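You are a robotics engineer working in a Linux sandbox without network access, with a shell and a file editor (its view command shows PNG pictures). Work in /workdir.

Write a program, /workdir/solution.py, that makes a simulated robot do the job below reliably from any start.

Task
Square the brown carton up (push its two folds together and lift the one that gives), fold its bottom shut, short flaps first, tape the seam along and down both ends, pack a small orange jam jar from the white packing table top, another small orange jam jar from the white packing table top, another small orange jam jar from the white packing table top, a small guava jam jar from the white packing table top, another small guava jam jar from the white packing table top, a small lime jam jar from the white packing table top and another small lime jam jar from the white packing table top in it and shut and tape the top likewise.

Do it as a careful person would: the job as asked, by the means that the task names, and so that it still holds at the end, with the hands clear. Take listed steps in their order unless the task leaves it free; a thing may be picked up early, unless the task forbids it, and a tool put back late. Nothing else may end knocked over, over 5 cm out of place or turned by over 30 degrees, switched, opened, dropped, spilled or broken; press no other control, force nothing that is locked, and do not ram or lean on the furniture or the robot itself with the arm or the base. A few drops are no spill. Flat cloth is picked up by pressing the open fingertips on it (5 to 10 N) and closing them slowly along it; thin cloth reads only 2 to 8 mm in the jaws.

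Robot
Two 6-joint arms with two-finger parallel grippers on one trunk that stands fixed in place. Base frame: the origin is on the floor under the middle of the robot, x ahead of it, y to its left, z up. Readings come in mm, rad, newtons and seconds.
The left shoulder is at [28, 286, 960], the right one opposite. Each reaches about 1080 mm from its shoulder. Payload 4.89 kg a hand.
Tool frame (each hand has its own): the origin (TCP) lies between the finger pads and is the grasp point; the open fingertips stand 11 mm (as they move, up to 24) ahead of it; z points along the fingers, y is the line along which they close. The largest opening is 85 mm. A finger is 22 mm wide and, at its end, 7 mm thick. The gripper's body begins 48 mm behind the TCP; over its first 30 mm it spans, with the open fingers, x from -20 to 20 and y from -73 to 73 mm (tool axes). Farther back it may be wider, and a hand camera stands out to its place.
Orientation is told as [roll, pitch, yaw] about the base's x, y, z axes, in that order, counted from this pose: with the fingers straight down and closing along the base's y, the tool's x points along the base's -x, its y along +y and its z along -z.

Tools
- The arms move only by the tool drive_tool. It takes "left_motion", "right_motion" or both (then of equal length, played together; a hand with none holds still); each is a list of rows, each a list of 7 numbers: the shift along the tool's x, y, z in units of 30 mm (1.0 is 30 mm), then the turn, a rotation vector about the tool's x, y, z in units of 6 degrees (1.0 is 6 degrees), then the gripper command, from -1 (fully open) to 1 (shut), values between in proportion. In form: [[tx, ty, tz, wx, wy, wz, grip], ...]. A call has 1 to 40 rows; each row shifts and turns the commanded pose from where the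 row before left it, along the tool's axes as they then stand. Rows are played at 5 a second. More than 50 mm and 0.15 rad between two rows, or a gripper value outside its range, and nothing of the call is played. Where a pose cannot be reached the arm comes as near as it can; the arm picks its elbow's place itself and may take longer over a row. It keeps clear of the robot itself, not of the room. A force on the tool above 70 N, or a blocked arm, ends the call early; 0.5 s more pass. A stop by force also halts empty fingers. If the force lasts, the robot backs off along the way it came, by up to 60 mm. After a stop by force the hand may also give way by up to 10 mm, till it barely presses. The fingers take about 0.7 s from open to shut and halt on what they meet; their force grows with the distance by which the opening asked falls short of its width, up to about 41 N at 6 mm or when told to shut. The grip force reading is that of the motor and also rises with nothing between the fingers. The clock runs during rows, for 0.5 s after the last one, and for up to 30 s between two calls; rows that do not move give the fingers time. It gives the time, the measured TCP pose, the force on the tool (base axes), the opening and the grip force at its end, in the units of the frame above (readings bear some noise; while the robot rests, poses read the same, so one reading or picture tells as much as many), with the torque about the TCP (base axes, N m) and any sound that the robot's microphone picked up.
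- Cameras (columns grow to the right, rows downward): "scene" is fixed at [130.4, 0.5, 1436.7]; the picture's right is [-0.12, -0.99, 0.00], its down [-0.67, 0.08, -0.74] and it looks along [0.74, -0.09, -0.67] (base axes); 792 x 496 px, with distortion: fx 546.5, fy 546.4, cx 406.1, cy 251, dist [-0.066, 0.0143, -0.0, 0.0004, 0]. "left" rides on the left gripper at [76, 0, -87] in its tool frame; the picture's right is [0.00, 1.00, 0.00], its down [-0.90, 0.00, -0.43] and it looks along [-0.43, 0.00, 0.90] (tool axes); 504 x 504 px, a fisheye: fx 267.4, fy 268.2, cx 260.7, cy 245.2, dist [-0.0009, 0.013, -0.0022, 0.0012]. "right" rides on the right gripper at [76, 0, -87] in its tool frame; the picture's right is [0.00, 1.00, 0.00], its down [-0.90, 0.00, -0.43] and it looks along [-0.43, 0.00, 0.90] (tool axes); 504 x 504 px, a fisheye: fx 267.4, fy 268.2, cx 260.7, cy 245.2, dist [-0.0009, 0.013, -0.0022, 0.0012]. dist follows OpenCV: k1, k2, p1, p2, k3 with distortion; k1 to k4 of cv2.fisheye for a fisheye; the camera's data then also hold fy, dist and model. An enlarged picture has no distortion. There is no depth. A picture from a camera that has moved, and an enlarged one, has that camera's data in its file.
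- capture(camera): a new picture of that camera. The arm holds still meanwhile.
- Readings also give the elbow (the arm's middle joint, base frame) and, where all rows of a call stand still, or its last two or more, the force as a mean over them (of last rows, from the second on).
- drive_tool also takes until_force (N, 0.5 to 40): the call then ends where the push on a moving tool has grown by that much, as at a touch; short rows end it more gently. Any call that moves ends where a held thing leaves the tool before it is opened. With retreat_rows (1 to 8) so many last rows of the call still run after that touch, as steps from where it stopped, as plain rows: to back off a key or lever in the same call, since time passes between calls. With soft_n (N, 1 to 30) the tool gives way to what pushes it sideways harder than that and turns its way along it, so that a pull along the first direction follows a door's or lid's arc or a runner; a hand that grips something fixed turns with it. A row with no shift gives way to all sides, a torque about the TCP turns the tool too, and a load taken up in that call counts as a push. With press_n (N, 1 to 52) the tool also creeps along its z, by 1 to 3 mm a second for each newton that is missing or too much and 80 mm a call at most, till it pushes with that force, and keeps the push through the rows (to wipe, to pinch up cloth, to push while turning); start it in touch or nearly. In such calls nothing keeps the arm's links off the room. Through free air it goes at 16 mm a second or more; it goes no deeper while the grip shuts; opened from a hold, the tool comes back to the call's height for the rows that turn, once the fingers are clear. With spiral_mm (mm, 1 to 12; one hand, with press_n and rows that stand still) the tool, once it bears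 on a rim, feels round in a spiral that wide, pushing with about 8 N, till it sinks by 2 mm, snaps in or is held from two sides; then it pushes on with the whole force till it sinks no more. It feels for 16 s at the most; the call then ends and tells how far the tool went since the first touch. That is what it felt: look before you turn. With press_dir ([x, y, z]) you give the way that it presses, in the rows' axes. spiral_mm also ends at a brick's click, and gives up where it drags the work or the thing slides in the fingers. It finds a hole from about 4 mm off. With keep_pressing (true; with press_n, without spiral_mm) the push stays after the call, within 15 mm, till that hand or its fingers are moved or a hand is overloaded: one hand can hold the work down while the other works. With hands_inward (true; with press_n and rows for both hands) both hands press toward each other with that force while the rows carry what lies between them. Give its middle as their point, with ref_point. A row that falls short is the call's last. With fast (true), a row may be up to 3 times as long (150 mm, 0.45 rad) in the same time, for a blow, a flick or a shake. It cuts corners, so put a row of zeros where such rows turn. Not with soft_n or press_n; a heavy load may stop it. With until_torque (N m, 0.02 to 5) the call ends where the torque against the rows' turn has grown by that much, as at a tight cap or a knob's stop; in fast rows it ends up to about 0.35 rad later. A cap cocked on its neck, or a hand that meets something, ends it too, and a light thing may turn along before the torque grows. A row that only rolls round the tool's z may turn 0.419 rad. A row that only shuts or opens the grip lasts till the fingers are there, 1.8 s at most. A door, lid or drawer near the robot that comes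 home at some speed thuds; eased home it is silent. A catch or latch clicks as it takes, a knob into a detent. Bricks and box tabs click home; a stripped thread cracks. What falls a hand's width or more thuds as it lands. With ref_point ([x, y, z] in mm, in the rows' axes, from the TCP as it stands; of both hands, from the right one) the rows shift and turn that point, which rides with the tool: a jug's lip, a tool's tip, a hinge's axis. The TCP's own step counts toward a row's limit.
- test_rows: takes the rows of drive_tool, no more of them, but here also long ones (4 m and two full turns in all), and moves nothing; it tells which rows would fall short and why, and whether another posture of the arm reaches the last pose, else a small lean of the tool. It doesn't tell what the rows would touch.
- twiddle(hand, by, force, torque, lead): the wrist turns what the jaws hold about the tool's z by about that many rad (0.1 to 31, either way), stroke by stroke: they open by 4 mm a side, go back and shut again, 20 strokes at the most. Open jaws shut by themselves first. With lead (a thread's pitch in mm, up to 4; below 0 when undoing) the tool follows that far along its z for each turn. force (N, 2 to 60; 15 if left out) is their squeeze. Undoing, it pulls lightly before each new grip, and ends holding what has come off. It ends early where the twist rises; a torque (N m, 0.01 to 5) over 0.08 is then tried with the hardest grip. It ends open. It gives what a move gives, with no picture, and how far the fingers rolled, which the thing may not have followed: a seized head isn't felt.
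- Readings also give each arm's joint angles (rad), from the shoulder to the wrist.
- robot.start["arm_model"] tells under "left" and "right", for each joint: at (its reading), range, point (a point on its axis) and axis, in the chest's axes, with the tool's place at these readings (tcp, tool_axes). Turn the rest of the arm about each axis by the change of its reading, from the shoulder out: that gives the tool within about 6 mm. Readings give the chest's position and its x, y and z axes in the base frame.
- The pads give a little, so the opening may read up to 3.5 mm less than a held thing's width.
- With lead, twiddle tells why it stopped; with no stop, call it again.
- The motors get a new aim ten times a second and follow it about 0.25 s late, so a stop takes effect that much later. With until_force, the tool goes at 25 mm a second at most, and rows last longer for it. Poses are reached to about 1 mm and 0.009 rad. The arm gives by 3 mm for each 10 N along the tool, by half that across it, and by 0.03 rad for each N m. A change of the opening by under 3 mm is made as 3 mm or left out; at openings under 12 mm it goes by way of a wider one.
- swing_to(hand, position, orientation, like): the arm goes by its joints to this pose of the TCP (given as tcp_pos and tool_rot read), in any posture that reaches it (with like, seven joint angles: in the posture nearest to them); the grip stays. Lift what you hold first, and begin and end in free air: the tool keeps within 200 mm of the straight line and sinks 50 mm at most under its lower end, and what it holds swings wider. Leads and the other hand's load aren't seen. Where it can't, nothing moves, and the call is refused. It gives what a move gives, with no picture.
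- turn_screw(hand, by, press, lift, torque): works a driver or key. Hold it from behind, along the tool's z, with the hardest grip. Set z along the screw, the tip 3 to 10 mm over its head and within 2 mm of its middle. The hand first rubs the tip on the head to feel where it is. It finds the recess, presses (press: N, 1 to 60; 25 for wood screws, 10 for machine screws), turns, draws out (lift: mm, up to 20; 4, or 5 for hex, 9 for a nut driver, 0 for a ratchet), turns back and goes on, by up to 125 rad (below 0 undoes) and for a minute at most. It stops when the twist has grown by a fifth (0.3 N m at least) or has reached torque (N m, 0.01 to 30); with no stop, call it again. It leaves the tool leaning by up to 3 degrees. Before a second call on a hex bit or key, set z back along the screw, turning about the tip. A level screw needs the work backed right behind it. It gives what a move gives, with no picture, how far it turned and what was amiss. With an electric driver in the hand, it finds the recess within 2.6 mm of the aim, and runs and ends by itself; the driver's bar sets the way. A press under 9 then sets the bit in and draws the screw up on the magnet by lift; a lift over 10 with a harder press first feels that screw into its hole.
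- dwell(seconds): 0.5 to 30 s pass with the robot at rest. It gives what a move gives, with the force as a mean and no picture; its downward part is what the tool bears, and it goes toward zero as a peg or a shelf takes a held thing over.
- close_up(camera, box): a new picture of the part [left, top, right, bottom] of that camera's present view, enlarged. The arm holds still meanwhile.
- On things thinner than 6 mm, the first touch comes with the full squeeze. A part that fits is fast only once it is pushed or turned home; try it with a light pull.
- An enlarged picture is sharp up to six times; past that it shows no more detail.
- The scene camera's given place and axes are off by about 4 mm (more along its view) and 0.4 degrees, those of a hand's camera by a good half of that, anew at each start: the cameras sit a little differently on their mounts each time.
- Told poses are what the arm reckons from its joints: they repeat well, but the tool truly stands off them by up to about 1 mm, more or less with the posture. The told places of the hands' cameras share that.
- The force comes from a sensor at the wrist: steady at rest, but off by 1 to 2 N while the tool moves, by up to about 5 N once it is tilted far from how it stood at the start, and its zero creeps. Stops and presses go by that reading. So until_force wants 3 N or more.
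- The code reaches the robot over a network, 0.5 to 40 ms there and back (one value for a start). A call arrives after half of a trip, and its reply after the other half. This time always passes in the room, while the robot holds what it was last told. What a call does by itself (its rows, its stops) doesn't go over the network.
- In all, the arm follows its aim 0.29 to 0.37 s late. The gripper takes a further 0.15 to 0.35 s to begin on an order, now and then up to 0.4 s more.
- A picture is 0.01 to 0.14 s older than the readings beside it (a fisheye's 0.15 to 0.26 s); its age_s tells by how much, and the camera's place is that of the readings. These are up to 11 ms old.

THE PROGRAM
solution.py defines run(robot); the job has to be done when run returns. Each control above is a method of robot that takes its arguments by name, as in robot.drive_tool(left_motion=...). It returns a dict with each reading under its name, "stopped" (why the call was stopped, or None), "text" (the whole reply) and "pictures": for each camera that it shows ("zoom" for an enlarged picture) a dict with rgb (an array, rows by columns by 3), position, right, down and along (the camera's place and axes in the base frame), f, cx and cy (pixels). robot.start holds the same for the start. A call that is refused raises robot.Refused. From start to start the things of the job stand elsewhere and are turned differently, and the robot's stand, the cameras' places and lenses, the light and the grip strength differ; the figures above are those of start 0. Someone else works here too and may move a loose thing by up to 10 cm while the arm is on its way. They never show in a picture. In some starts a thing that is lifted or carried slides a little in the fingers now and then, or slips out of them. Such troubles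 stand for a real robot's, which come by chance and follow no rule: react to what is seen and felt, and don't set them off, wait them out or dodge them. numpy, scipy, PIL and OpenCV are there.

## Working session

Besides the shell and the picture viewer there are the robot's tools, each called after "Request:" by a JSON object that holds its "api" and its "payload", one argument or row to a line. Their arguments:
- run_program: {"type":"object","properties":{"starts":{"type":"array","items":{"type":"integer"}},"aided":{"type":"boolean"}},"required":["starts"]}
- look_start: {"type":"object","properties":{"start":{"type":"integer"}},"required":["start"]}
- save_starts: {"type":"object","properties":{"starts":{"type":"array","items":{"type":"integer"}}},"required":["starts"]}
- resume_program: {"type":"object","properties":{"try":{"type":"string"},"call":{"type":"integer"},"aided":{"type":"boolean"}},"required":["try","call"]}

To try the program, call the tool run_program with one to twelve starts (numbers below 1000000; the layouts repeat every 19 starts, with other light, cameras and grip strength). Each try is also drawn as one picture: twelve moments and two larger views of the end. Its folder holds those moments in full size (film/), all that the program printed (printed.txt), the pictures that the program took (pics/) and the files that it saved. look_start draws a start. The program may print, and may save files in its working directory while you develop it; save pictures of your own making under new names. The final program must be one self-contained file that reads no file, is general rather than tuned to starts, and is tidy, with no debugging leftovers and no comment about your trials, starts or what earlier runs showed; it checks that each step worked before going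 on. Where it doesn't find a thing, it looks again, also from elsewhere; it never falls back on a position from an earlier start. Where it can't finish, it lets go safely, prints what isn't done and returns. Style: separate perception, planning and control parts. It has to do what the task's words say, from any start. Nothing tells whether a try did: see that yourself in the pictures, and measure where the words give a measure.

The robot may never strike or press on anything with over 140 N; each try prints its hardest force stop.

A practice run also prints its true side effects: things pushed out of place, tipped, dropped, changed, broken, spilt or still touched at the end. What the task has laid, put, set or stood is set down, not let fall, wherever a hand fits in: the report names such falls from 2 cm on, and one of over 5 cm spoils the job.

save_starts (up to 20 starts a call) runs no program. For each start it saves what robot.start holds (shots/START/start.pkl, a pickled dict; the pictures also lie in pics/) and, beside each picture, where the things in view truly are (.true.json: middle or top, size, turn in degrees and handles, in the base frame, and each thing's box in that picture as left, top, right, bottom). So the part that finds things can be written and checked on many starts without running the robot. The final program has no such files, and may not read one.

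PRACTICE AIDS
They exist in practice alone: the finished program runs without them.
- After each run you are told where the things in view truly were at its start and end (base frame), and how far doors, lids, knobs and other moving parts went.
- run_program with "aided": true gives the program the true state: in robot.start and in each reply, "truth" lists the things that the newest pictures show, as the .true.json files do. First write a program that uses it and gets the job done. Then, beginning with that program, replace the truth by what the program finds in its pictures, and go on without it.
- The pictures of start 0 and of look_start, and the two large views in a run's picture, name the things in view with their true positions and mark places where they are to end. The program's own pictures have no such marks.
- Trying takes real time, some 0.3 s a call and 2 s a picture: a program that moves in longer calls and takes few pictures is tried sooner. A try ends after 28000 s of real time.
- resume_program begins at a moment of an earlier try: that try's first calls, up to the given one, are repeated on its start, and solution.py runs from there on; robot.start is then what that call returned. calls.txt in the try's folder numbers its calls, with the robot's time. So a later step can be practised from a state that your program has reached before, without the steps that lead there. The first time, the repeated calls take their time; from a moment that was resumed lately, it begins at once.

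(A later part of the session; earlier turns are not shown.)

```bash
cd /workdir && cat src/p4_plans.py
```

```text
# ----------------------------------------------------------------------------
# Planning: the motions of each step, each in several variants
# ----------------------------------------------------------------------------

def raised(poses, height):
    return {h: shift(z=height) @ M for h, M in poses.items()}


def together(waypoints):
    return {h: [w[h] for w in waypoints] for h in waypoints[0]}


def slide_plans(flat, goal):
    """Both hands press on the flat carton and slide it; flat lies under its lower long wall."""
    for y, right, spins in itertools.product((0, -30, 35, 75), (170, 120), ((0, 0), (0, 180), (180, 180))):
        def at(frame, z):
            return {h: frame @ pose((x, y, z + top + tip_length(60)), DOWN @ rz(spin))
                    for h, x, top, spin in zip(HANDS, (-55, right), (9, 12), spins)}

        plan = Plan(dict.fromkeys(HANDS, 60), ('table', 'carton')).add('start', at(flat, 90))
        plan.add('lower', at(flat, 8)).add('press', at(flat, -3), speed=25, rest=1)
        plan.add('slide', at(goal, -3), speed=60, spin=15)
        yield plan.add('leave', at(goal, 70))


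SQUARE_SHIFT, OVERBEND = 90.0, 141.0


def fold_tips(flat, corner, slope, push, spins):
    """Fingertip edges on both folds, with the carton's corner at this angle and its lower wall at this slope."""
    along, normal = vec(cos(corner - slope), 0, sin(corner - slope)), vec(-sin(corner - slope), 0, cos(corner - slope))
    foot = vec(LONG / 2 + np.interp(corner, [25, 80], [0, SQUARE_SHIFT]), 0, CARD + np.interp(slope, [0, 10], [0, 3]))
    lean = np.interp(corner, [35, 95], [0, 30])
    left = foot + LONG * vec(-cos(slope), 0, sin(slope)) + CARD * normal + lean / 3 * along
    left[2] = max(left[2] - np.interp(corner, [35, 60], [5.5, 0]), 1.5 + 2 * FINGER * sin(lean))
    right = foot + WIDE * along - CARD * normal
    right[2] = max(1.5, right[2] - np.interp(corner, [15, 60], [6, 16]))
    right[0] += 16 * np.tan(np.radians(max(corner - slope - 90, 0))) - push
    return {'left': flat @ pose(left, ry(-lean)) @ pose((-FINGER, 0, tip_length(30)), DOWN @ rz(spins[0])),
            'right': flat @ pose(right) @ pose((FINGER, 0, tip_length(30)), DOWN @ rz(spins[1]))}


def square_plan(flat, spins, slack=0.0):
    """Push the folds together, lift the right one, and bend on past square so that the carton stays open."""
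    def at(corner, slope=0):
        push = np.interp(corner, [2, 8, 16, 30, 50], [slack + 25, slack + 22, slack + 8, slack, 0])
        return fold_tips(flat, corner, slope, push, spins)

    def moved(poses, left, right):
        return {h: pose(flat[:3, :3] @ d) @ poses[h] for h, d in zip(HANDS, (left, right))}

    on = fold_tips(flat, 2, 0, 0, spins)
    beside = moved(on, (-8, 0, 0), (8, 0, 0))
    slopes = np.linspace(0, OVERBEND - 95, 8)
    plan = Plan(dict.fromkeys(HANDS, 30), ('table', 'carton'), spins=spins).add('start', raised(beside, 80))
    plan.add('lower', raised(beside, 12)).add('beside', beside, speed=40).add('beside', {'left': on['left']}, speed=25)
    plan.add('touch', {'right': fold_tips(flat, 2, 0, 18, spins)['right']}, speed=12, until_force=6)
    plan.add('push', {'right': at(2)['right']}, speed=25)
    plan.add('lift', together([at(c) for c in (5, 8, 12, 16)]), speed=60, rest=2)
    plan.add('open', together([at(c) for c in range(20, 96, 5)]), speed=60, rest=1)
    plan.add('bend', together([at(95 + s, s) for s in slopes[1:]]), speed=60, rest=8)
    plan.add('back', together([at(95 + s, s) for s in slopes[-2::-1]]), speed=60)
    clear = moved(at(95), (-20, 0, 10), (40, 0, 0))
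    plan.add('leave', clear, speed=40)
    return plan.add('leave', moved(clear, (-25, 0, 60), (0, 0, 50)))


def square_plans(flat):
    return (square_plan(flat, (0, s)) for s in (0, 180))


def lying_middle(flat, corner=85.0):
    """The middle of the squared carton: x along its long walls, y toward its top flaps."""
    return flat @ shift(WIDE / 2 * cos(corner), 0, CARD + WIDE / 2 * sin(corner))


def stand_way(lying, place):
    """The poses that the carton's middle passes as it is stood on its top flaps."""
    way = [blend(lying, place @ pose((0, 0, FLAP_END), rx(-90)), s) for s in np.linspace(0, 1, 10)]
    for M in way:
        M[2, 3] = np.abs(M[2, :3]) @ (OUTSIDE[0], FLAP_END, OUTSIDE[1]) + 10
    return way


def stand_plans(lying, place, corner=85.0):
    """The left hand pinches the left bottom flap and stands the carton on its top flaps."""
    way = stand_way(lying, place)
    standing = shift(z=-10) @ way[-1]
    flap = pose((-FLAPS['near'][1], 0, 0), ry(90 - corner))
    for pitch, side in itertools.product((55, 40, 28), (-1, 1)):
        grip = flap @ aim_tool((0, -92, -15), (0, sin(pitch), -cos(pitch)), (0, -side, 0))
        plan = Plan({'left': 50}, ('carton',), grip=grip).add('start', {'left': lying @ grip @ shift(z=-90)})
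        plan.add('reach', {'left': lying @ grip}, speed=80)
        plan.add('turn', {'left': [M @ grip for M in way]}, speed=100, spin=35)
        plan.add('set', {'left': standing @ grip}, speed=20)
        yield plan.add('leave', {'left': standing @ grip @ shift(z=-80)})


def flap_tip(frame, angle, radius, lean, clear=0.0, side=0.0, gap=0.0, spin=0, pad=False):
    """Tool pose that holds a flap at this angle from outside; frame is its hinge and the hand leans outward.

    The push comes from the edge of the fingertips or, with pad, from the pad of the outer finger."""
    half = 3.5 if pad else FINGER
    along, normal = vec(sin(angle), 0, cos(angle)), vec(-cos(angle), 0, sin(angle))
    across, finger = vec(cos(lean), 0, sin(lean)), vec(-sin(lean), 0, cos(lean))
    if angle + lean >= 0:
        tip = radius * along + (CARD / 2 + clear + half * abs(normal @ across)) * normal
    else:
        tip = 72 * along - (72 - radius) * finger - (CARD / 2 + clear + half) * across
    tip = tip + (0, side, 0) + (gap / 2 + half) * pad * across
    return frame @ pose(tip, ry(-lean)) @ pose((0, 0, tip_length(gap)), DOWN @ rz(spin))


def sweep(opened, last):
    """The angles that a flap passes from where it stands."""
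    first = -opened - 12 if opened else 0
    return np.linspace(first, last, int((last - first) / 10) + 2)


def short_flap_plans(top, opened):
    """Both hands fold the short flaps; the right one, wide open, then holds them both down."""
    for right_lean, (turned, left_lean), (mine, other, side), spin in itertools.product(
            (25, 5), ((0, 15), (180, 15), (0, 0), (180, 0)), (('near', 'far', -20), ('far', 'near', 20)), (-90, 90)):
        def right(angle, lean=None, clear=0):
            lean = np.interp(angle, [10, 60], [right_lean, 25]) if lean is None else lean
            radius = np.interp(angle, [50, 90], [55, 60.5])
            return flap_tip(hinge(top, mine), angle, radius, lean, clear, side, 85, spin, pad=True)

        def left(angle, clear=0):
            radius, lean = np.interp(angle, [40, 90], [53, 47]), np.interp(angle, [0, 90], [left_lean, 40])
            return flap_tip(hinge(top, other), angle, radius, lean, clear, spin=turned)

        angles = sweep(opened, 100)
        clear = 8 if opened else 22
        outside = {'left': left(angles[0], clear), 'right': right(angles[0], clear=clear)}
        plan = Plan({'left': 0, 'right': 85}, ('carton',))
        plan.add('start', {h: M @ shift(z=-65) for h, M in outside.items()}).add('lower', outside, speed=100)
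        plan.add('fold', {'left': [left(a) for a in angles], 'right': [right(a) for a in angles]}, speed=50, rest=1)
        plan.add('bridge', {'right': [right(97, a) for a in (15, 7, 0)] + [shift(z=-8) @ right(97, 0)]}, speed=50, rest=1)
        plan.add('leave', {'left': [left(70), left(70) @ shift(z=-70)]}, speed=120)
        yield plan.add('release', {'right': shift(z=90) @ right(97, 0)}, speed=120)


def long_flap_plan(hand, top, opened, radii, leans, **tool):
    angles = sweep(opened, 90)

    def at(angle, clear=0):
        radius = np.interp(angle, [-20, 0, 30, 90], [55 if opened else radii[0], *radii])
        return flap_tip(hinge(top, hand), angle, radius, np.interp(angle, [0, 90], leans), clear, **tool)

    outside = at(angles[0], 8 if opened else 22)
    plan = Plan({hand: tool.get('gap', 0)}, ('carton',), spin=tool['spin']).add('start', {hand: outside @ shift(z=-65)})
    plan.add('lower', {hand: outside}, speed=100)
    return plan.add('fold', {hand: [at(a) for a in angles]}, speed=40, rest=1), at(90)


def left_flap_plans(top, opened):
    """The left hand folds the left long flap, from its middle, and stays on it until it is relieved."""
    for leans, spin in itertools.product(((20, 45), (5, 35)), (0, 180)):
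        plan, shut = long_flap_plan('left', top, opened, (67, 59, 42), leans, spin=spin)
        plan.add('press', {'left': shift(z=-8) @ shut}, speed=30, rest=1)
        yield plan.add('leave', {'left': [shift(z=10) @ shut, shift(z=20) @ shut @ shift(z=-70)]}, speed=100)


def two_tips(top, first, second, lean, spin):
    """Tool pose with the fingertips' lower corners at two points, leaning to the right of their line."""
    first, second = vec(*first), vec(*second)
    along = unit(second - first)
    aside = unit(np.cross(along, UP))
    up = np.cross(aside, along)
    z, x = -(cos(lean) * up + sin(lean) * aside), cos(lean) * aside - sin(lean) * up
    gap = np.linalg.norm(second - first) - 7
    return top @ aim_tool((first + second) / 2 - FINGER * x - tip_length(gap) * z, z, x) @ turn(rz(spin))


def right_flap_plans(top, opened):
    """The right hand folds the right long flap and holds both long flaps, with a fingertip on each.

    Once the tape has joined them, it goes aside to the right flap's edge, out of the gun's way."""
    surface = LID - HINGE
    for leans, aside in (((15, 45), 50), ((5, 25), 40), ((-8, 10), 33)):
        def across(first, second, y=14, away=0, x=42):
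            return {'right': two_tips(top, (x, y - away, surface + first), (x + 50, -14 - away, surface + second), 45, 0)}

        def edge(z, away=0):
            return {'right': two_tips(top, (-28, -56 - away, surface + z), (28, -56 - away, surface + z), aside, 0)}

        plan, shut = long_flap_plan('right', top, opened, (67, 62, 57), leans, side=-50, gap=50, spin=0)
        plan.add('hold', together([across(7, 0, -12, x=25), across(7, 0), across(-5, -5)]), speed=40, spin=20, rest=2)
        plan.add('aside', across(6, 6), speed=40).add('aside', together([across(10, 10, away=65), edge(12, 8)]), speed=100)
        plan.add('aside', together([edge(4), edge(-5)]), speed=30, rest=1)
        yield plan.add('leave', {'right': [edge(12)['right'], edge(20)['right'] @ shift(z=-70)]}, speed=80)


def seam_point(s):
    """The roller's middle and the carton's normal, s mm along the seam from the near wall's upper edge."""
    edge, rim = vec(-LONG / 2 - CARD, -CARD / 2), vec(-LONG / 2, LID - HINGE)
    marks = np.cumsum([ROLLER_RADIUS * np.radians(25), np.linalg.norm(rim - edge), ROLLER_RADIUS * np.radians(65)])
    angle = np.interp(s, [0, *marks], [0, 25, 25, 90])
    normal = vec(-cos(angle), sin(angle))
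    point = edge + (rim - edge) * np.interp(s, marks[:2], [0, 1]) + (max(s - marks[2], 0), min(s, 0))
    return point + ROLLER_RADIUS * normal, normal


SEAM_TOP = 27.1                       # where the flat part of the seam begins


def roller_give(tilt, normal):
    """How far the roller yields for each newton that pushes it along normal; most of it is a turn of the wrist."""
    soft, normal = vec(cos(tilt + 10), sin(tilt + 10)), vec(*normal)
    return 0.3 * normal + 1.6 * soft * (soft @ normal)


def gun_pose(top, grip, centre, tilt, normal=(0, 0), push=0.0):
    """Tool pose that pushes the roller at centre (x, z) against normal; the gun's nose leads by tilt."""
    x, z = vec(*centre) - push * roller_give(tilt, normal)
    R = ry(-tilt) @ np.c_[[0, 0, -1], [-1, 0, 0], [0, 1, 0]]
    return top @ pose(vec(x, 0, z) - R @ GUN_ROLLER, R) @ grip


ROLLER_PUSHES = {'on': (0, (-1, 0), 4.0), 'top': (-33, (0, 1), 7.0), 'round': (-48, (1, 0), 4.5)}   # tilt, normal, newtons
CUT_TILTS = (-44, -40, -36, -32)


def tape_plan(top, grip):
    """The left hand rolls the tape up the near wall, along the seam and down the far wall, and cuts it."""
    first, flat, last = (push for _, _, push in ROLLER_PUSHES.values())

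    def along(s, push=None):
        centre, normal = seam_point(s)
        push = np.interp(s, [10, 28], [first, flat]) if push is None else push
        return gun_pose(top, grip, centre, np.interp(s, [-25, 10, 40, 150, 240], [0, -25, -35, -35, -42]), normal, push)

    def wall(z, push=last, tilt=-48):
        return gun_pose(top, grip, (LONG / 2 + CARD + ROLLER_RADIUS, z), tilt, (1, 0), push)

    plan = Plan({'left': 22}, ('carton',), {'left': carried(grip, GUN_PARTS)})
    plan.add('start', {'left': pose(top[:3, :3] @ (-35, 0, 25)) @ along(-38, -6)})
    plan.add('near', {'left': along(-38, -6)}, rest=2).add('on', {'left': along(-38)}, speed=20, rest=2)
    plan.add('up', {'left': [along(s) for s in (-28, -20, -14, -8, *np.arange(-4, 29, 2.5))]}, speed=35, spin=15)
    plan.add('top', {'left': along(34)}, speed=20, spin=15, rest=2).add('join', {'left': along(48)}, speed=20, rest=1)
    plan.add('along', {'left': [along(s) for s in np.linspace(60, SEAM_TOP + LONG, 8)]}, speed=40, spin=15, rest=1)
    plan.add('over', {'left': [gun_pose(top, grip, c, -42) for c in ((123, 24), (132, 12))] + [wall(-8, -5, -44)]}, speed=40)
    plan.add('round', {'left': wall(-8)}, speed=20, rest=2).add('down', {'left': wall(-52)}, speed=22, rest=1)
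    for tilt in CUT_TILTS:
        plan.add(f'cut {tilt}', {'left': wall(-52, tilt=tilt)}, speed=40, spin=15, rest=1)
    away = pose(top[:3, :3] @ (22, 0, 0)) @ wall(-52, tilt=-38)
    return plan.add('leave', {'left': away}, speed=30).add('leave', {'left': shift(z=90) @ away}, speed=100)


def drooped(grip, angle):
    """The grip on the gun after its nose has sunk in the jaws."""
    return pose(grip[:3, 3], ry(-angle) @ grip[:3, :3])


def gun_plan(gun, grip):
    """Straight down onto the gun's handle, and up with it; the same way puts it back."""
    at = gun @ grip
    plan = Plan({'left': 55}, ('gun',)).add('start', {'left': at @ shift(z=-90)})
    return plan.add('reach', {'left': at}, speed=100).add('lift', {'left': shift(z=110) @ at}, speed=100)


class Carry:
    """One lift of the carton whose bottom is shut; start and goal lie on the table under its middle.

    It is tipped from one pitch to another: 0 is bottom up, a quarter turn either way is on end, a half turn is upright."""

    def __init__(self, start, goal, pitches):
        self.start, self.goal, self.pitches = start, goal, pitches

    def middle(self, s, clear=0.0):
        """The frame of the carton's middle, not tipped, and its pitch, at this share of the way."""
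        pitch = np.interp(s, [0, 1], self.pitches)
        return blend(self.start, self.goal, s) @ shift(z=clear - (BOX_OUTLINE @ ry(pitch)[2]).min()), pitch

    def swept(self):
        middles = [self.middle(s, 12) for s in np.linspace(0.1, 1, 7)]
        return np.vstack([apply(M @ turn(ry(pitch)), BOX_OUTLINE) for M, pitch in middles])

    def plans(self, hand):
        """One hand's part: the carton is held by its long walls, between the fingertips of both hands."""
        normal = vec(0, 1 if hand == 'left' else -1, 0)
        first, last, way = self.middle(0), self.middle(1), [self.middle(s, 12) for s in np.linspace(0, 1, 10)]
        for (lean, spin), offset in itertools.product(((50, 0), (35, 180), (65, 0), (50, 180), (65, 180), (80, 0)),
                                                      (0, -15, 15, -30, 30, -45, 45)):
            z, x = -(sin(lean) * normal + cos(lean) * UP), sin(lean) * UP - cos(lean) * normal
            tool = aim_tool(OUTSIDE[1] * normal - FINGER * x - tip_length(50) * z, z, x) @ turn(rz(spin))

            def at(middle, push, clear=0):
                frame, pitch = middle
                return {hand: frame @ pose(clear * UP - push * normal, ry(offset + pitch - np.mean(self.pitches))) @ tool}

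            plan = Plan({hand: 50}, ('carton',)).add('start', at(first, -45, 50))
            plan.add('reach', at(first, -14), speed=120).add('squeeze', at(first, 2), speed=20, rest=2)
            plan.add('carry', together([at(middle, 2) for middle in way]), speed=80, spin=25)
            plan.add('set', at(last, 2), speed=20, rest=1).add('leave', at(last, -20), speed=40)
            yield plan.add('leave', at(last, -45, 50))


SPREAD, SPREAD_REST = 100.0, 52.0     # how far the top flaps are bent outward, and about where they then stay
SPREAD_PAIRS = (('near', 'far'), ('left', 'right'))


def spread_plans(top, pair):
    """Both hands bend two facing flaps outward, so that the hand has room inside the carton."""
    for flaps, leans, spins in itertools.product((pair, pair[::-1]), ((20, 20), (5, 25), (25, 5)),
                                                 itertools.product((0, 180), repeat=2)):
        def at(angle, clear=0):
            tips = {}
            for h, flap, lean, spin in zip(HANDS, flaps, leans, spins):
                along, normal = vec(-sin(angle), 0, cos(angle)), vec(cos(angle), 0, sin(angle))
                corner = 42 * along + (CARD / 2 + clear) * normal
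                tips[h] = hinge(top, flap) @ pose(corner, ry(-lean)) @ pose((FINGER, 0, tip_length(0)), DOWN @ rz(spin))
            return tips

        plan = Plan(dict.fromkeys(HANDS, 0), ('carton',)).add('start', raised(at(0, 22), 55)).add('lower', at(0, 22), speed=80)
        plan.add('bend', together([at(a) for a in np.linspace(0, SPREAD, 10)]), speed=50, rest=8)
        yield plan.add('leave', together([at(70), at(45), raised(at(35), 55)]), speed=80)


JAR_GRIP = JAR_HEIGHT + 4             # height of the grasp point over a jar's foot


def pick_plan(hand, place, grip):
    at = shift(*place[:2]) @ grip
    plan = Plan({hand: 64}, ('jar',), grip=grip).add('start', {hand: at @ shift(z=-70)})
    plan.add('reach', {hand: at @ shift(z=-32)}, speed=100).add('reach', {hand: at}, speed=25, until_force=10)
    return plan.add('lift', {hand: shift(z=75) @ at}, speed=100)


def pick_plans(hand, place, leans, first=0):
    """Take a standing jar by its lid and shoulder; the hand leans about its closing line, which is turned from first."""
    for lean, angle in itertools.product(leans, sorted(range(-180, 180, 15), key=abs)):
        depth = np.interp(abs(lean), [0, 40], [0, 16])
        yield pick_plan(hand, place, pose((0, 0, JAR_GRIP - depth), rz(first + angle) @ ry(lean) @ DOWN))


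def jar_parts(grip):
    return carried(grip, [((0, 0, 21), (0, 0, 31), 24)])


def put_plans(hand, foot, grip, angles, height, touch):
    """Lower a held jar from this height until its foot is at foot; angles are turns about its own axis."""
    for angle in angles:
        at = foot @ turn(rz(angle)) @ grip
        plan = Plan({hand: 49}, touch, {hand: jar_parts(grip)}, at=at).add('start', {hand: shift(z=height) @ at})
        plan.add('lower', {hand: shift(z=min(height, 90)) @ at}, speed=100)
        plan.add('set', {hand: shift(z=-5) @ at}, speed=25, until_force=4)
        yield plan.add('leave', {hand: [at @ shift(z=-30), shift(z=height - 30) @ at @ shift(z=-30)]}, speed=100)


def pack_plans(hand, top, slot):
    """Lower an upright jar into its place in the open carton."""
    x, y, angle = slot
    floor = -2 * HINGE + CARD / 2 - CARD * (abs(x) < LONG / 2 - 70)
    grip = pose((0, 0, JAR_GRIP), DOWN)
    inward = -np.sign(y if angle == 0 else x) or 1
    first = -90 * inward if angle == 0 else 90 + 90 * inward
    return put_plans(hand, top @ shift(x, y, floor), grip, (first, first + 180), 165, ('carton', 'table'))


def look_plans(hand, target, source, now, distance):
    """Poses from which the hand's camera sees target, about from the direction of source; the nearest to now first."""
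    toward = np.degrees(np.arctan2(source[1] - target[1], source[0] - target[0])) + (-15 if hand == 'left' else 15)
    found = []
    for rise, aside, roll, farther in itertools.product((60, 72, 50, 85), (0, 25, -25, 50, -50), range(0, 360, 45), (0, 70)):
        back = rz(toward + aside) @ vec(cos(rise), 0, sin(rise))
        tool = aim_tool(target + (distance + farther) * back, -back, UP) @ pose(R=rz(roll)) @ shift(*-CAMERA_AT)
        turned = np.degrees(np.linalg.norm(rotvec(now[:3, :3].T @ tool[:3, :3])))
        found.append((abs(rise - 60) + abs(aside) / 2 + farther / 4 + turned / 5, tool))
    return [Plan({hand: 85}).add('start', {hand: tool}) for _, tool in sorted(found, key=lambda f: f[0])]


def feel_plans(hand):
    """Touch the table lightly with the fingertips, wherever it is free."""
    for v, u, spin in itertools.product((50, 120, 200, 280), range(60, 701, 40), range(0, 360, 45)):
        tip = pose((u, v, tip_length(30)), rz(spin) @ DOWN)
        plan = Plan({hand: 30}, ('table',)).add('start', {hand: shift(z=90) @ tip})
        plan.add('lower', {hand: shift(z=25) @ tip}, speed=100)
        plan.add('touch', {hand: shift(z=-25) @ tip}, speed=15, until_force=4)
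        yield plan.add('leave', {hand: shift(z=90) @ tip}, speed=100)
```

```bash
cd /workdir && cat src/p4b_layout.py src/p6_control.py src/p6b_mover.py src/p5c_scene.py
```

```text
# ----------------------------------------------------------------------------
# Planning: where on the table each stage takes place
# ----------------------------------------------------------------------------

def roomiest(choices, stages, enough=12.0):
    """The first choice that leaves every stage enough margin, else about the one whose tightest stage has the most."""
    stages, choice, most = list(stages), None, -30.0
    for candidate in choices:
        least = np.inf
        for i, stage in enumerate(stages):
            least = min(least, stage(candidate))
            if least < min(most + 1.5, enough):
                stages.insert(0, stages.pop(i))
                break
        else:
            choice, most = candidate, least
            if most >= enough:
                break
    return choice, most


def apart(a, b):
    """How unlike two places on the table are, in mm; a degree counts as two."""
    return np.linalg.norm(a[:2, 3] - b[:2, 3]) + 2 * abs(wrap(heading(a) - heading(b)))


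class Layout:
    """Places are frames on the table under the carton's middle, with x along the seam and away from the robot."""

    def __init__(self, room):
        self.room = room

    def places(self, angle):
        """Places along the table's front, first those before the robot with the seam at this angle to its gaze."""
        found = []
        for turned, u, back in itertools.product(range(-30, 31, 10), range(220, 541, 30), (0, 20, 45, 75)):
            direction = heading(self.room.chest) + angle + turned
            v = np.abs(rz(direction)[1, :2]) @ OUTSIDE - 6 + back
            aside = apply(inv(self.room.chest), (u, v, 0))[1]
            found.append((abs(turned) * 3 + abs(aside) / 2 + abs(back - 20), pose((u, v, 0), rz(direction))))
        return [place for _, place in sorted(found, key=lambda f: f[0])]

    def stage(self, plans, *gone):
        plans, room = list(plans), self.room.without('carton', *gone)
        return lambda place: room.best(plans, place)[1]

    def closing(self, top, opened, *gone):
        """The stages of folding and taping one end."""
        tapes = [[self.stage([tape_plan(top, drooped(grip, a))], 'gun', *gone) for a in (0, 7)] for grip in GUN_GRIPS]
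        return [lambda place: self.room.clearance(apply(place, BOX_OUTLINE + (0, 0, FLAP_END))) - 5,
                lambda place: max(min(stage(place) for stage in both) for both in tapes),
                *[self.stage(plans(top, opened), *gone) for plans in (right_flap_plans, left_flap_plans, short_flap_plans)]]

    def holding(self, pitch):
        return [self.stage(Carry(np.eye(4), np.eye(4), (pitch, pitch)).plans(h)) for h in HANDS]

    def bottom_place(self, flat, corner=85.0):
        """Where to fold and tape the bottom, if the carton is squared at flat."""
        lying = lying_middle(flat, corner)
        stages = [*self.closing(BOTTOM_UP, 0), *self.holding(0), lambda place: self.standing(lying, place, corner)[1]]
        return roomiest(self.places(60), stages)

    def top_place(self):
        spreads = [self.stage(spread_plans(UPRIGHT, pair)) for pair in SPREAD_PAIRS]
        packs = [self.stage(pack_plans('right', UPRIGHT, slot), 'jars') for slot in JAR_SLOTS]
        return roomiest(self.places(60), [*self.closing(UPRIGHT, SPREAD_REST, 'jars'), *spreads, *self.holding(180), *packs])

    def standing(self, lying, place, corner=85.0):
        """The best way to stand the carton at place, either way round, and its margin."""
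        found = []
        for goal in (place, place @ turn(rz(180))):
            plan, margin = self.room.best(stand_plans(lying, goal, corner))
            swept = np.vstack([apply(M, TUBE_OUTLINE) for M in stand_way(lying, goal)[1:]])
            found.append((plan, min(margin, self.room.clearance(swept))))
        return max(found, key=lambda f: f[1])

    def squaring_place(self, flat):
        """Where to square the flat carton; it stays if there is room."""
        def borne(goal):
            return apply(goal, [(-LONG / 2, -50, 0), (LONG / 2 + WIDE, -50, 0)])[:, 1].min() + 10

        def free(goal):
            return min((self.room.clearance(apply(blend(flat, goal, s), FLAT_OUTLINE)) + 8) / s - 8 for s in (0.2, 0.4, 0.7, 1))

        def slid(goal):
            return Room.AMPLE if goal is flat else self.room.best(slide_plans(flat, goal))[1]

        goals = [pose((u, v, 0), rz(a)) for u in range(230, 391, 20) for v in range(70, 231, 20) for a in range(-30, 31, 10)]
        goals = [flat] + sorted(goals, key=lambda goal: apart(flat, goal))
        return roomiest(goals, [borne, free, self.stage(square_plans(np.eye(4))), slid])

    def carrying(self, carry):
        """The plan of both hands for one lift, and its margin."""
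        plan = Plan.beside(*[self.room.best(carry.plans(h))[0] for h in HANDS])
        return plan, min(self.room.clearance(carry.swept()), self.room.margin(plan))

    def turning(self, start, pitch, goal):
        """The next lift on the way from start, at this pitch, to upright at goal; it passes a place with room to tip."""
        def lifts(between, way):
            stops = [(start, 0), (between, 0), (between, way), (between, 2 * way), (goal, 2 * way)]
            return [Carry(a, b, (p, q)) for (a, p), (b, q) in zip(stops, stops[1:])]

        def margin(carry):
            swept = self.room.clearance(carry.swept())
            return swept if swept < -20 else self.carrying(carry)[1]

        if abs(pitch) == 180:
            return Carry(start, goal, (pitch, pitch))
        if pitch:
            near = [start] + sorted(self.places(25), key=lambda place: apart(start, place))[:40]
            choices = [Carry(start, place, (pitch, 2 * pitch)) for place in [goal] + near]
            return roomiest(choices, [margin], 6.0)[0]
        choices = (lifts(*c) for c in itertools.product([start] + self.places(25), (-90, 90)))
        steps, least = roomiest(choices, [lambda steps, i=i: margin(steps[i]) for i in (2, 1, 0, 3)], 8.0)
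        if steps is None:
            return None
        direct = Carry(start, steps[1].goal, steps[1].pitches)
        return direct if margin(direct) > min(least, 8.0) - 2 or steps[0].goal is start else steps[0]


# ----------------------------------------------------------------------------
# Control: rows for the two arms
# ----------------------------------------------------------------------------

class Stopped(Trouble):
    """A motion ended before its last row."""


class Hands:
    """Drives both arms; poses are given in the work frame."""

    RATE, LONGEST, WIDEST, MOST_ROWS = 5.0, 48.0, 0.145, 40

    def __init__(self, robot):
        self.robot, self.reply, self.frame = robot, robot.start, np.eye(4)
        self.command = {h: self.measured(h) for h in HANDS}
        self.opening = dict.fromkeys(HANDS, 85.0)
        self.heard = ''

    def measured(self, hand):
        turned = Rotation.from_euler('xyz', self.reply[hand + '_tool_rot']).as_matrix()
        return pose(self.reply[hand + '_tcp_pos'], turned @ DOWN)

    def pose(self, hand):
        return inv(self.frame) @ self.measured(hand)

    def aim(self, hand):
        return inv(self.frame) @ self.command[hand]

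    def force(self, hand):
        return self.frame[:3, :3].T @ self.reply[hand + '_contact_force']

    def gap(self, hand):
        return self.reply[hand + '_finger_gap']

    def chest(self):
        return inv(self.frame) @ pose(self.reply['chest position'], np.transpose(self.reply['chest axes']))

    def call(self, control, **arguments):
        reply = getattr(self.robot, control)(**arguments)
        if 'left_tcp_pos' in reply:
            self.reply = reply
        self.heard += ' '.join(line for line in reply['text'].splitlines() if line.startswith('heard'))
        return reply

    def settle(self, hands):
        """In free air a hand stands where it was sent; if not, the account of its aim is set right."""
        for h in hands:
            if np.linalg.norm((self.measured(h) - self.command[h]) * (100, 100, 100, 1)) > 2.5:
                self.command[h] = self.measured(h)

    def grip(self, gaps, rows=1):
        self.opening.update(gaps)
        self.call('drive_tool', **{h + '_motion': [self.row(h, np.eye(4))] * rows for h in gaps})

    def row(self, hand, step):
        grip = float(np.clip(1 - 2 * self.opening[hand] / 85, -1, 1))
        return [*map(float, step[:3, 3] / 30), *map(float, np.degrees(rotvec(step[:3, :3])) / 6), grip]

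    def length(self, a, b, speed, spin):
        """How many rows the step from pose a to pose b takes."""
        return max(np.linalg.norm(a[:3, 3] - b[:3, 3]) / min(speed / self.RATE, self.LONGEST),
                   np.linalg.norm(rotvec(a[:3, :3].T @ b[:3, :3])) / min(np.radians(spin) / self.RATE, self.WIDEST))

    def move(self, paths, speed=150.0, spin=40.0, rest=0, **options):
        """Go through the waypoints, all hands in step; tells whether a touch that was asked for ended it."""
        paths = {h: np.reshape(p, (-1, 4, 4)) for h, p in paths.items()}
        rows = {h: [self.aim(h)] for h in paths}
        for i in range(max(map(len, paths.values()))):
            steps = {h: (rows[h][-1], p[min(i, len(p) - 1)]) for h, p in paths.items()}
            count = max(1, int(np.ceil(max(self.length(a, b, speed, spin) for a, b in steps.values()) - 1e-6)))
            for h, (a, b) in steps.items():
                rows[h] += [blend(a, b, (j + 1) / count) for j in range(count)]
        return self.drive({h: r + [r[-1]] * rest for h, r in rows.items()}, **options)

    def follow(self, paths, speed=240.0, spin=42.0):
        """Run along finely sampled paths in as few rows as the pace allows."""
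        count = len(next(iter(paths.values())))
        at = np.cumsum([0] + [1e-6 + max(self.length(p[i], p[i + 1], speed, spin) for p in paths.values())
                              for i in range(count - 1)])
        marks = np.interp(np.linspace(0, at[-1], int(at[-1] / 0.97) + 2)[1:], at, np.arange(count))
        index = np.minimum(marks.astype(int), count - 2)
        self.move({h: [blend(p[i], p[i + 1], m - i) for i, m in zip(index, marks)] for h, p in paths.items()}, speed, spin, 2)

    def drive(self, poses, **options):
        count = len(next(iter(poses.values()))) - 1
        for first in range(0, count, self.MOST_ROWS):
            last = min(first + self.MOST_ROWS, count)
            rows = {h + '_motion': [self.row(h, inv(p[i]) @ p[i + 1]) for i in range(first, last)] for h, p in poses.items()}
            reply = self.call('drive_tool', **rows, **options)
            if reply['stopped'] or 'out of reach' in reply['text']:
                self.command = {h: self.measured(h) for h in HANDS}
                if 'until_force' in options and 'as was asked' in (reply['stopped'] or ''):
                    for h, p in poses.items():
                        self.command[h] = self.frame @ self.nearest(p[first:last + 1], self.pose(h))
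                    return True
                raise Stopped(reply['stopped'] or 'a pose was out of reach')
            self.command.update({h: self.frame @ p[last] for h, p in poses.items()})
        return False

    @staticmethod
    def nearest(poses, reached):
        """The pose on a path that lies nearest to the one reached."""
        line = [blend(a, b, s) for a, b in zip(poses, poses[1:]) for s in np.linspace(0, 1, 11)]
        return min(line, key=lambda M: np.linalg.norm((M - reached) * (60, 60, 60, 1)))

    def reaches(self, plan):
        """Whether the robot itself finds the plan's poses in reach from here."""
        count = len(next(iter(plan.frames.values())))
        index = np.unique(np.linspace(0, count - 1, self.MOST_ROWS).round().astype(int))
        rows = {h + '_motion': [self.row(h, inv(a) @ b) for a, b in zip([self.aim(h), *p[index]], p[index])]
                for h, p in plan.frames.items()}
        return 'fall short' not in self.call('test_rows', **rows)['text']

    def play(self, plan, *names):
        """Play a plan's strokes of these names, or all after its start."""
        touched = False
        for name, paths, pace in plan.strokes[1:]:
            if name in names or not names:
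                touched = self.move(paths, **pace)
        return touched


# ----------------------------------------------------------------------------
# Control: moving through free air
# ----------------------------------------------------------------------------

class Mover:
    """Chooses among a step's variants and brings the hands to their start."""

    LEAST = -8.0

    def __init__(self, hands, room):
        self.hands, self.room, self.held = hands, room, {}

    def joints(self, hand, at=None):
        return self.room.arms[hand].joints([self.hands.aim(hand) if at is None else at])[0][0]

    def others(self):
        return {h: (self.joints(h), self.hands.gap(h)) for h in HANDS}

    def choose(self, plans, what, busy=False):
        """The best variant; a hand that has no part in it makes way, unless it is busy."""
        plan, margin = self.room.best(plans, others=self.others())
        if margin < self.room.AMPLE and not busy and len(plan.gaps) == 1:
            alone, free = self.room.best(plans)
            if free > margin + 1:
                self.make_way(OTHER[next(iter(alone.gaps))], alone)
                plan, margin = self.room.best(plans, others=self.others())
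        if margin < self.LEAST:
            raise Trouble(f'there is no room to {what}')
        return plan

    def make_way(self, hand, plan=None):
        """Park a hand high up on its own side, clear of a plan of the other one."""
        arm = self.room.arms[hand]
        stands = [vec(a, 0.0, 1.7, 1.7, 1.57, self.joints(hand)[5] / 2) for a in (0.2, -0.1, -0.4, -0.7)]
        if plan is not None:
            stands.sort(key=lambda q: -min(self.room.margin(plan, others={hand: (q, 85)}), 40))
        self.travel({hand: arm.chain(np.array(stands))[0][0]})

    def travel(self, poses, gaps=None):
        """Go to these poses through free air, and set the openings on the way; if stopped, go by another way."""
        gaps = gaps or {}
        widest = {h: max(self.hands.gap(h), gaps.get(h, 0)) for h in HANDS}
        for attempt in range(3):
            start, goal = {h: self.joints(h) for h in poses}, {h: self.joints(h, M) for h, M in poses.items()}
            path = self.room.route(start, goal, widest, self.held, self.others(), attempt)
            if path is None:
                break
            self.hands.opening.update(gaps)
            with contextlib.suppress(Stopped):
                self.hands.follow({h: [*self.room.arms[h].chain(q[:-1])[0], poses[h]] for h, q in path.items()})
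                return self.hands.settle(poses)
        raise Stopped('there is no free way for the arms')

    def begin(self, plans, what, busy=False):
        """Bring the hands to the start of the best variant that is in reach, and return it."""
        plans = list(plans)
        for _ in range(min(len(plans), 4)):
            plan = self.choose(plans, what, busy)
            with contextlib.suppress(Stopped):
                self.travel(plan.start, {h: gap for h, gap in plan.gaps.items() if h not in self.held})
                if self.hands.reaches(plan):
                    return plan
            plans.remove(plan)
        raise Trouble(f'the arms do not reach to {what}')

    def look(self, targets, roll=0, distance=340.0):
        """Bring these hands to where their cameras see these points, rolled by about that much from now."""
        poses, others = {}, {h: state for h, state in self.others().items() if h not in targets}
        for h, target in targets.items():
            plans = look_plans(h, target, self.room.arms[h].place, self.hands.aim(h) @ turn(rz(roll)), distance)
            for plan in plans:
                plan.held = self.held
            plan, margin = self.room.best(plans, others=others)
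            if margin > 0:
                poses[h] = plan.start[h]
                others = {**others, h: (self.joints(h, poses[h]), 85)}
        if poses:
            with contextlib.suppress(Stopped):
                self.travel(poses)


# ----------------------------------------------------------------------------
# Perception: what is known of the things on the table
# ----------------------------------------------------------------------------

def distinct(jars):
    """These jars, less each that stands where an earlier one does."""
    kept = []
    for jar in jars:
        if all(np.linalg.norm(jar[1] - place) > 1.8 * LID_RADIUS for _, place in kept):
            kept.append(jar)
    return kept


class Scene:
    """Takes pictures, keeps the things' places, and with them the room's obstacles."""

    SURE = 0.5

    def __init__(self, hands, room):
        self.hands, self.room = hands, room
        self.whites = {camera: white_tint(picture) for camera, picture in hands.robot.start['pictures'].items()}
        self.mounts = dict.fromkeys(self.whites, np.eye(4))
        self.leaflet = self.gun = self.carton = None
        self.jars = []

    def view(self, camera, picture=None):
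        """A camera's picture, new unless it is given, with the arms left out."""
        picture = picture or self.hands.call('capture', camera=camera)['pictures'][camera]
        view = View(camera, picture, self.hands.frame, self.whites[camera]).changed(mount=self.mounts[camera])
        for h, arm in self.room.arms.items():
            ends, radii = arm.capsules(arm.joints([self.hands.pose(h)])[0], self.hands.gap(h))
            parts = [8, 11, 12] if h == camera else slice(None)
            view = view.without(zip(ends[0, parts], radii[parts] + (4 if h == camera else 8)))
        return view

    def reframe(self, frame, views=()):
        """Make frame, given in the present work frame, the work frame."""
        self.hands.frame = self.hands.frame @ frame
        self.room.place_robot(self.hands.chest())
        for view in views:
            view.pose = inv(frame) @ view.pose

    def update(self, **things):
        self.__dict__.update(things)
        self.room.solids = {'table': table_solids(), 'around': surroundings(), 'leaflet': leaflet_solids(self.leaflet),
                            'carton': self.carton.solids(), 'gun': [] if self.gun is None else gun_solids(self.gun),
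                            'jars': jar_solids([place for _, place in self.jars])}

    def find_table(self, views):
        """Make the table's frame the work frame; tells whether it was found."""
        frame, sure = find_table(views)
        if sure >= self.SURE:
            self.reframe(frame, views)
        return sure >= self.SURE

    def survey(self, views, loose):
        """Find everything afresh, with the table's height known to about loose; returns what is still in doubt."""
        frame, table = fit_table(views, loose)
        self.reframe(frame, views)
        leaflet, drawn = find_leaflet(views)
        close = [view for view in views if view.fisheye]
        carton, flat = find_carton(close, Carton(pose((300, 180, 0)), None, 2), (1.5, 1, 1, 1, 1), (170, 130, 45))
        gun, red = find_gun(close, pose((150, 200, 0), rz(90)), (150, 150, 90))
        self.update(leaflet=leaflet, carton=carton, gun=gun, jars=[])
        self.see_jars(close[-4:])
        doubts = [name for name, sure in dict(table=table, leaflet=drawn, carton=flat, gun=red).items() if sure < self.SURE]
        return doubts + ['jars'] * (len(self.jars) < len(JAR_ORDER))

    def calibrate(self, views):
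        """Find how the cameras sit on their mounts, from the things as they were found in these views."""
        shapes = [table_shape(0, 0.01), gun_shape(self.gun), carton_shape(self.carton, (1.5, 1, 1, 1, 1))]
        self.mounts = fit_mounts(views, shapes + [lid_shape(place) for _, place in self.jars])
        return [view.changed(mount=self.mounts[view.camera]) for view in views]

    def see_carton(self, views, expected, loose):
        """Find the carton, which should be about as expected; tells whether it was found."""
        carton, sure = find_carton(views, expected, loose)
        self.update(carton=carton if sure >= self.SURE else expected)
        return sure >= self.SURE

    def see_gun(self, views):
        gun, sure = find_gun(views, self.gun, (130, 130, 60))
        if sure >= self.SURE:
            self.update(gun=gun)
        return sure >= self.SURE

    def carton_stayed(self, views):
        carton, sure = fit_carton(views, self.carton, (1, 2, 2, 2, 2))
        return sure >= self.SURE and apart(carton.place, self.carton.place) < 10

    def screens(self):
        """Boxes round the things that may hide a jar."""
        slope = pose(R=rx(np.degrees(np.arctan2(LEAFLET_SLOPE[2], LEAFLET_SLOPE[1]))))
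        gun = [] if self.gun is None else [(self.gun @ shift(0, 0, 29), (158, 66, 30))]
        return [(self.leaflet @ slope @ shift(y=150), (210, 150, 1)), *gun,
                *[(frame, vec(*half) + 3) for frame, half in self.carton.panels()]]

    def see_jars(self, views):
        """Note the jars that show on the table, and forget those that plainly have gone; returns the former."""
        views = [view.without(boxes=self.screens(), level=JAR_HEIGHT) for view in views]
        found = [(view, *jar) for view in views for jar in find_jars(view, (30, 15), (TABLE_SIZE[0] - 10, 450))]
        hidden = []
        for kind, place in self.jars:
            rim = circle(place + JAR_HEIGHT * UP, LID_RADIUS, 12)[:, 0]
            plain = [view for view in views if view.close_to(place) and (view.kind(view.project(rim)) != HIDDEN).all()]
            found += [(view, kind, there) for view in plain for there, sure in [fit_lid(view, place)]
                      if sure > 0.7 and lid_kind(view, there) in (kind, None) and np.linalg.norm(there - place) < 6]
            hidden += [(kind, place)] * (not plain)
        found = [jar[1:] for jar in sorted(found, key=lambda jar: np.linalg.norm(jar[0].place - jar[2]))
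                 if min(solid.distance(jar[2] + 10 * UP) for solid in self.room.solids['carton']) > 5]
        self.update(jars=distinct(found + hidden))
        return distinct(found)
```

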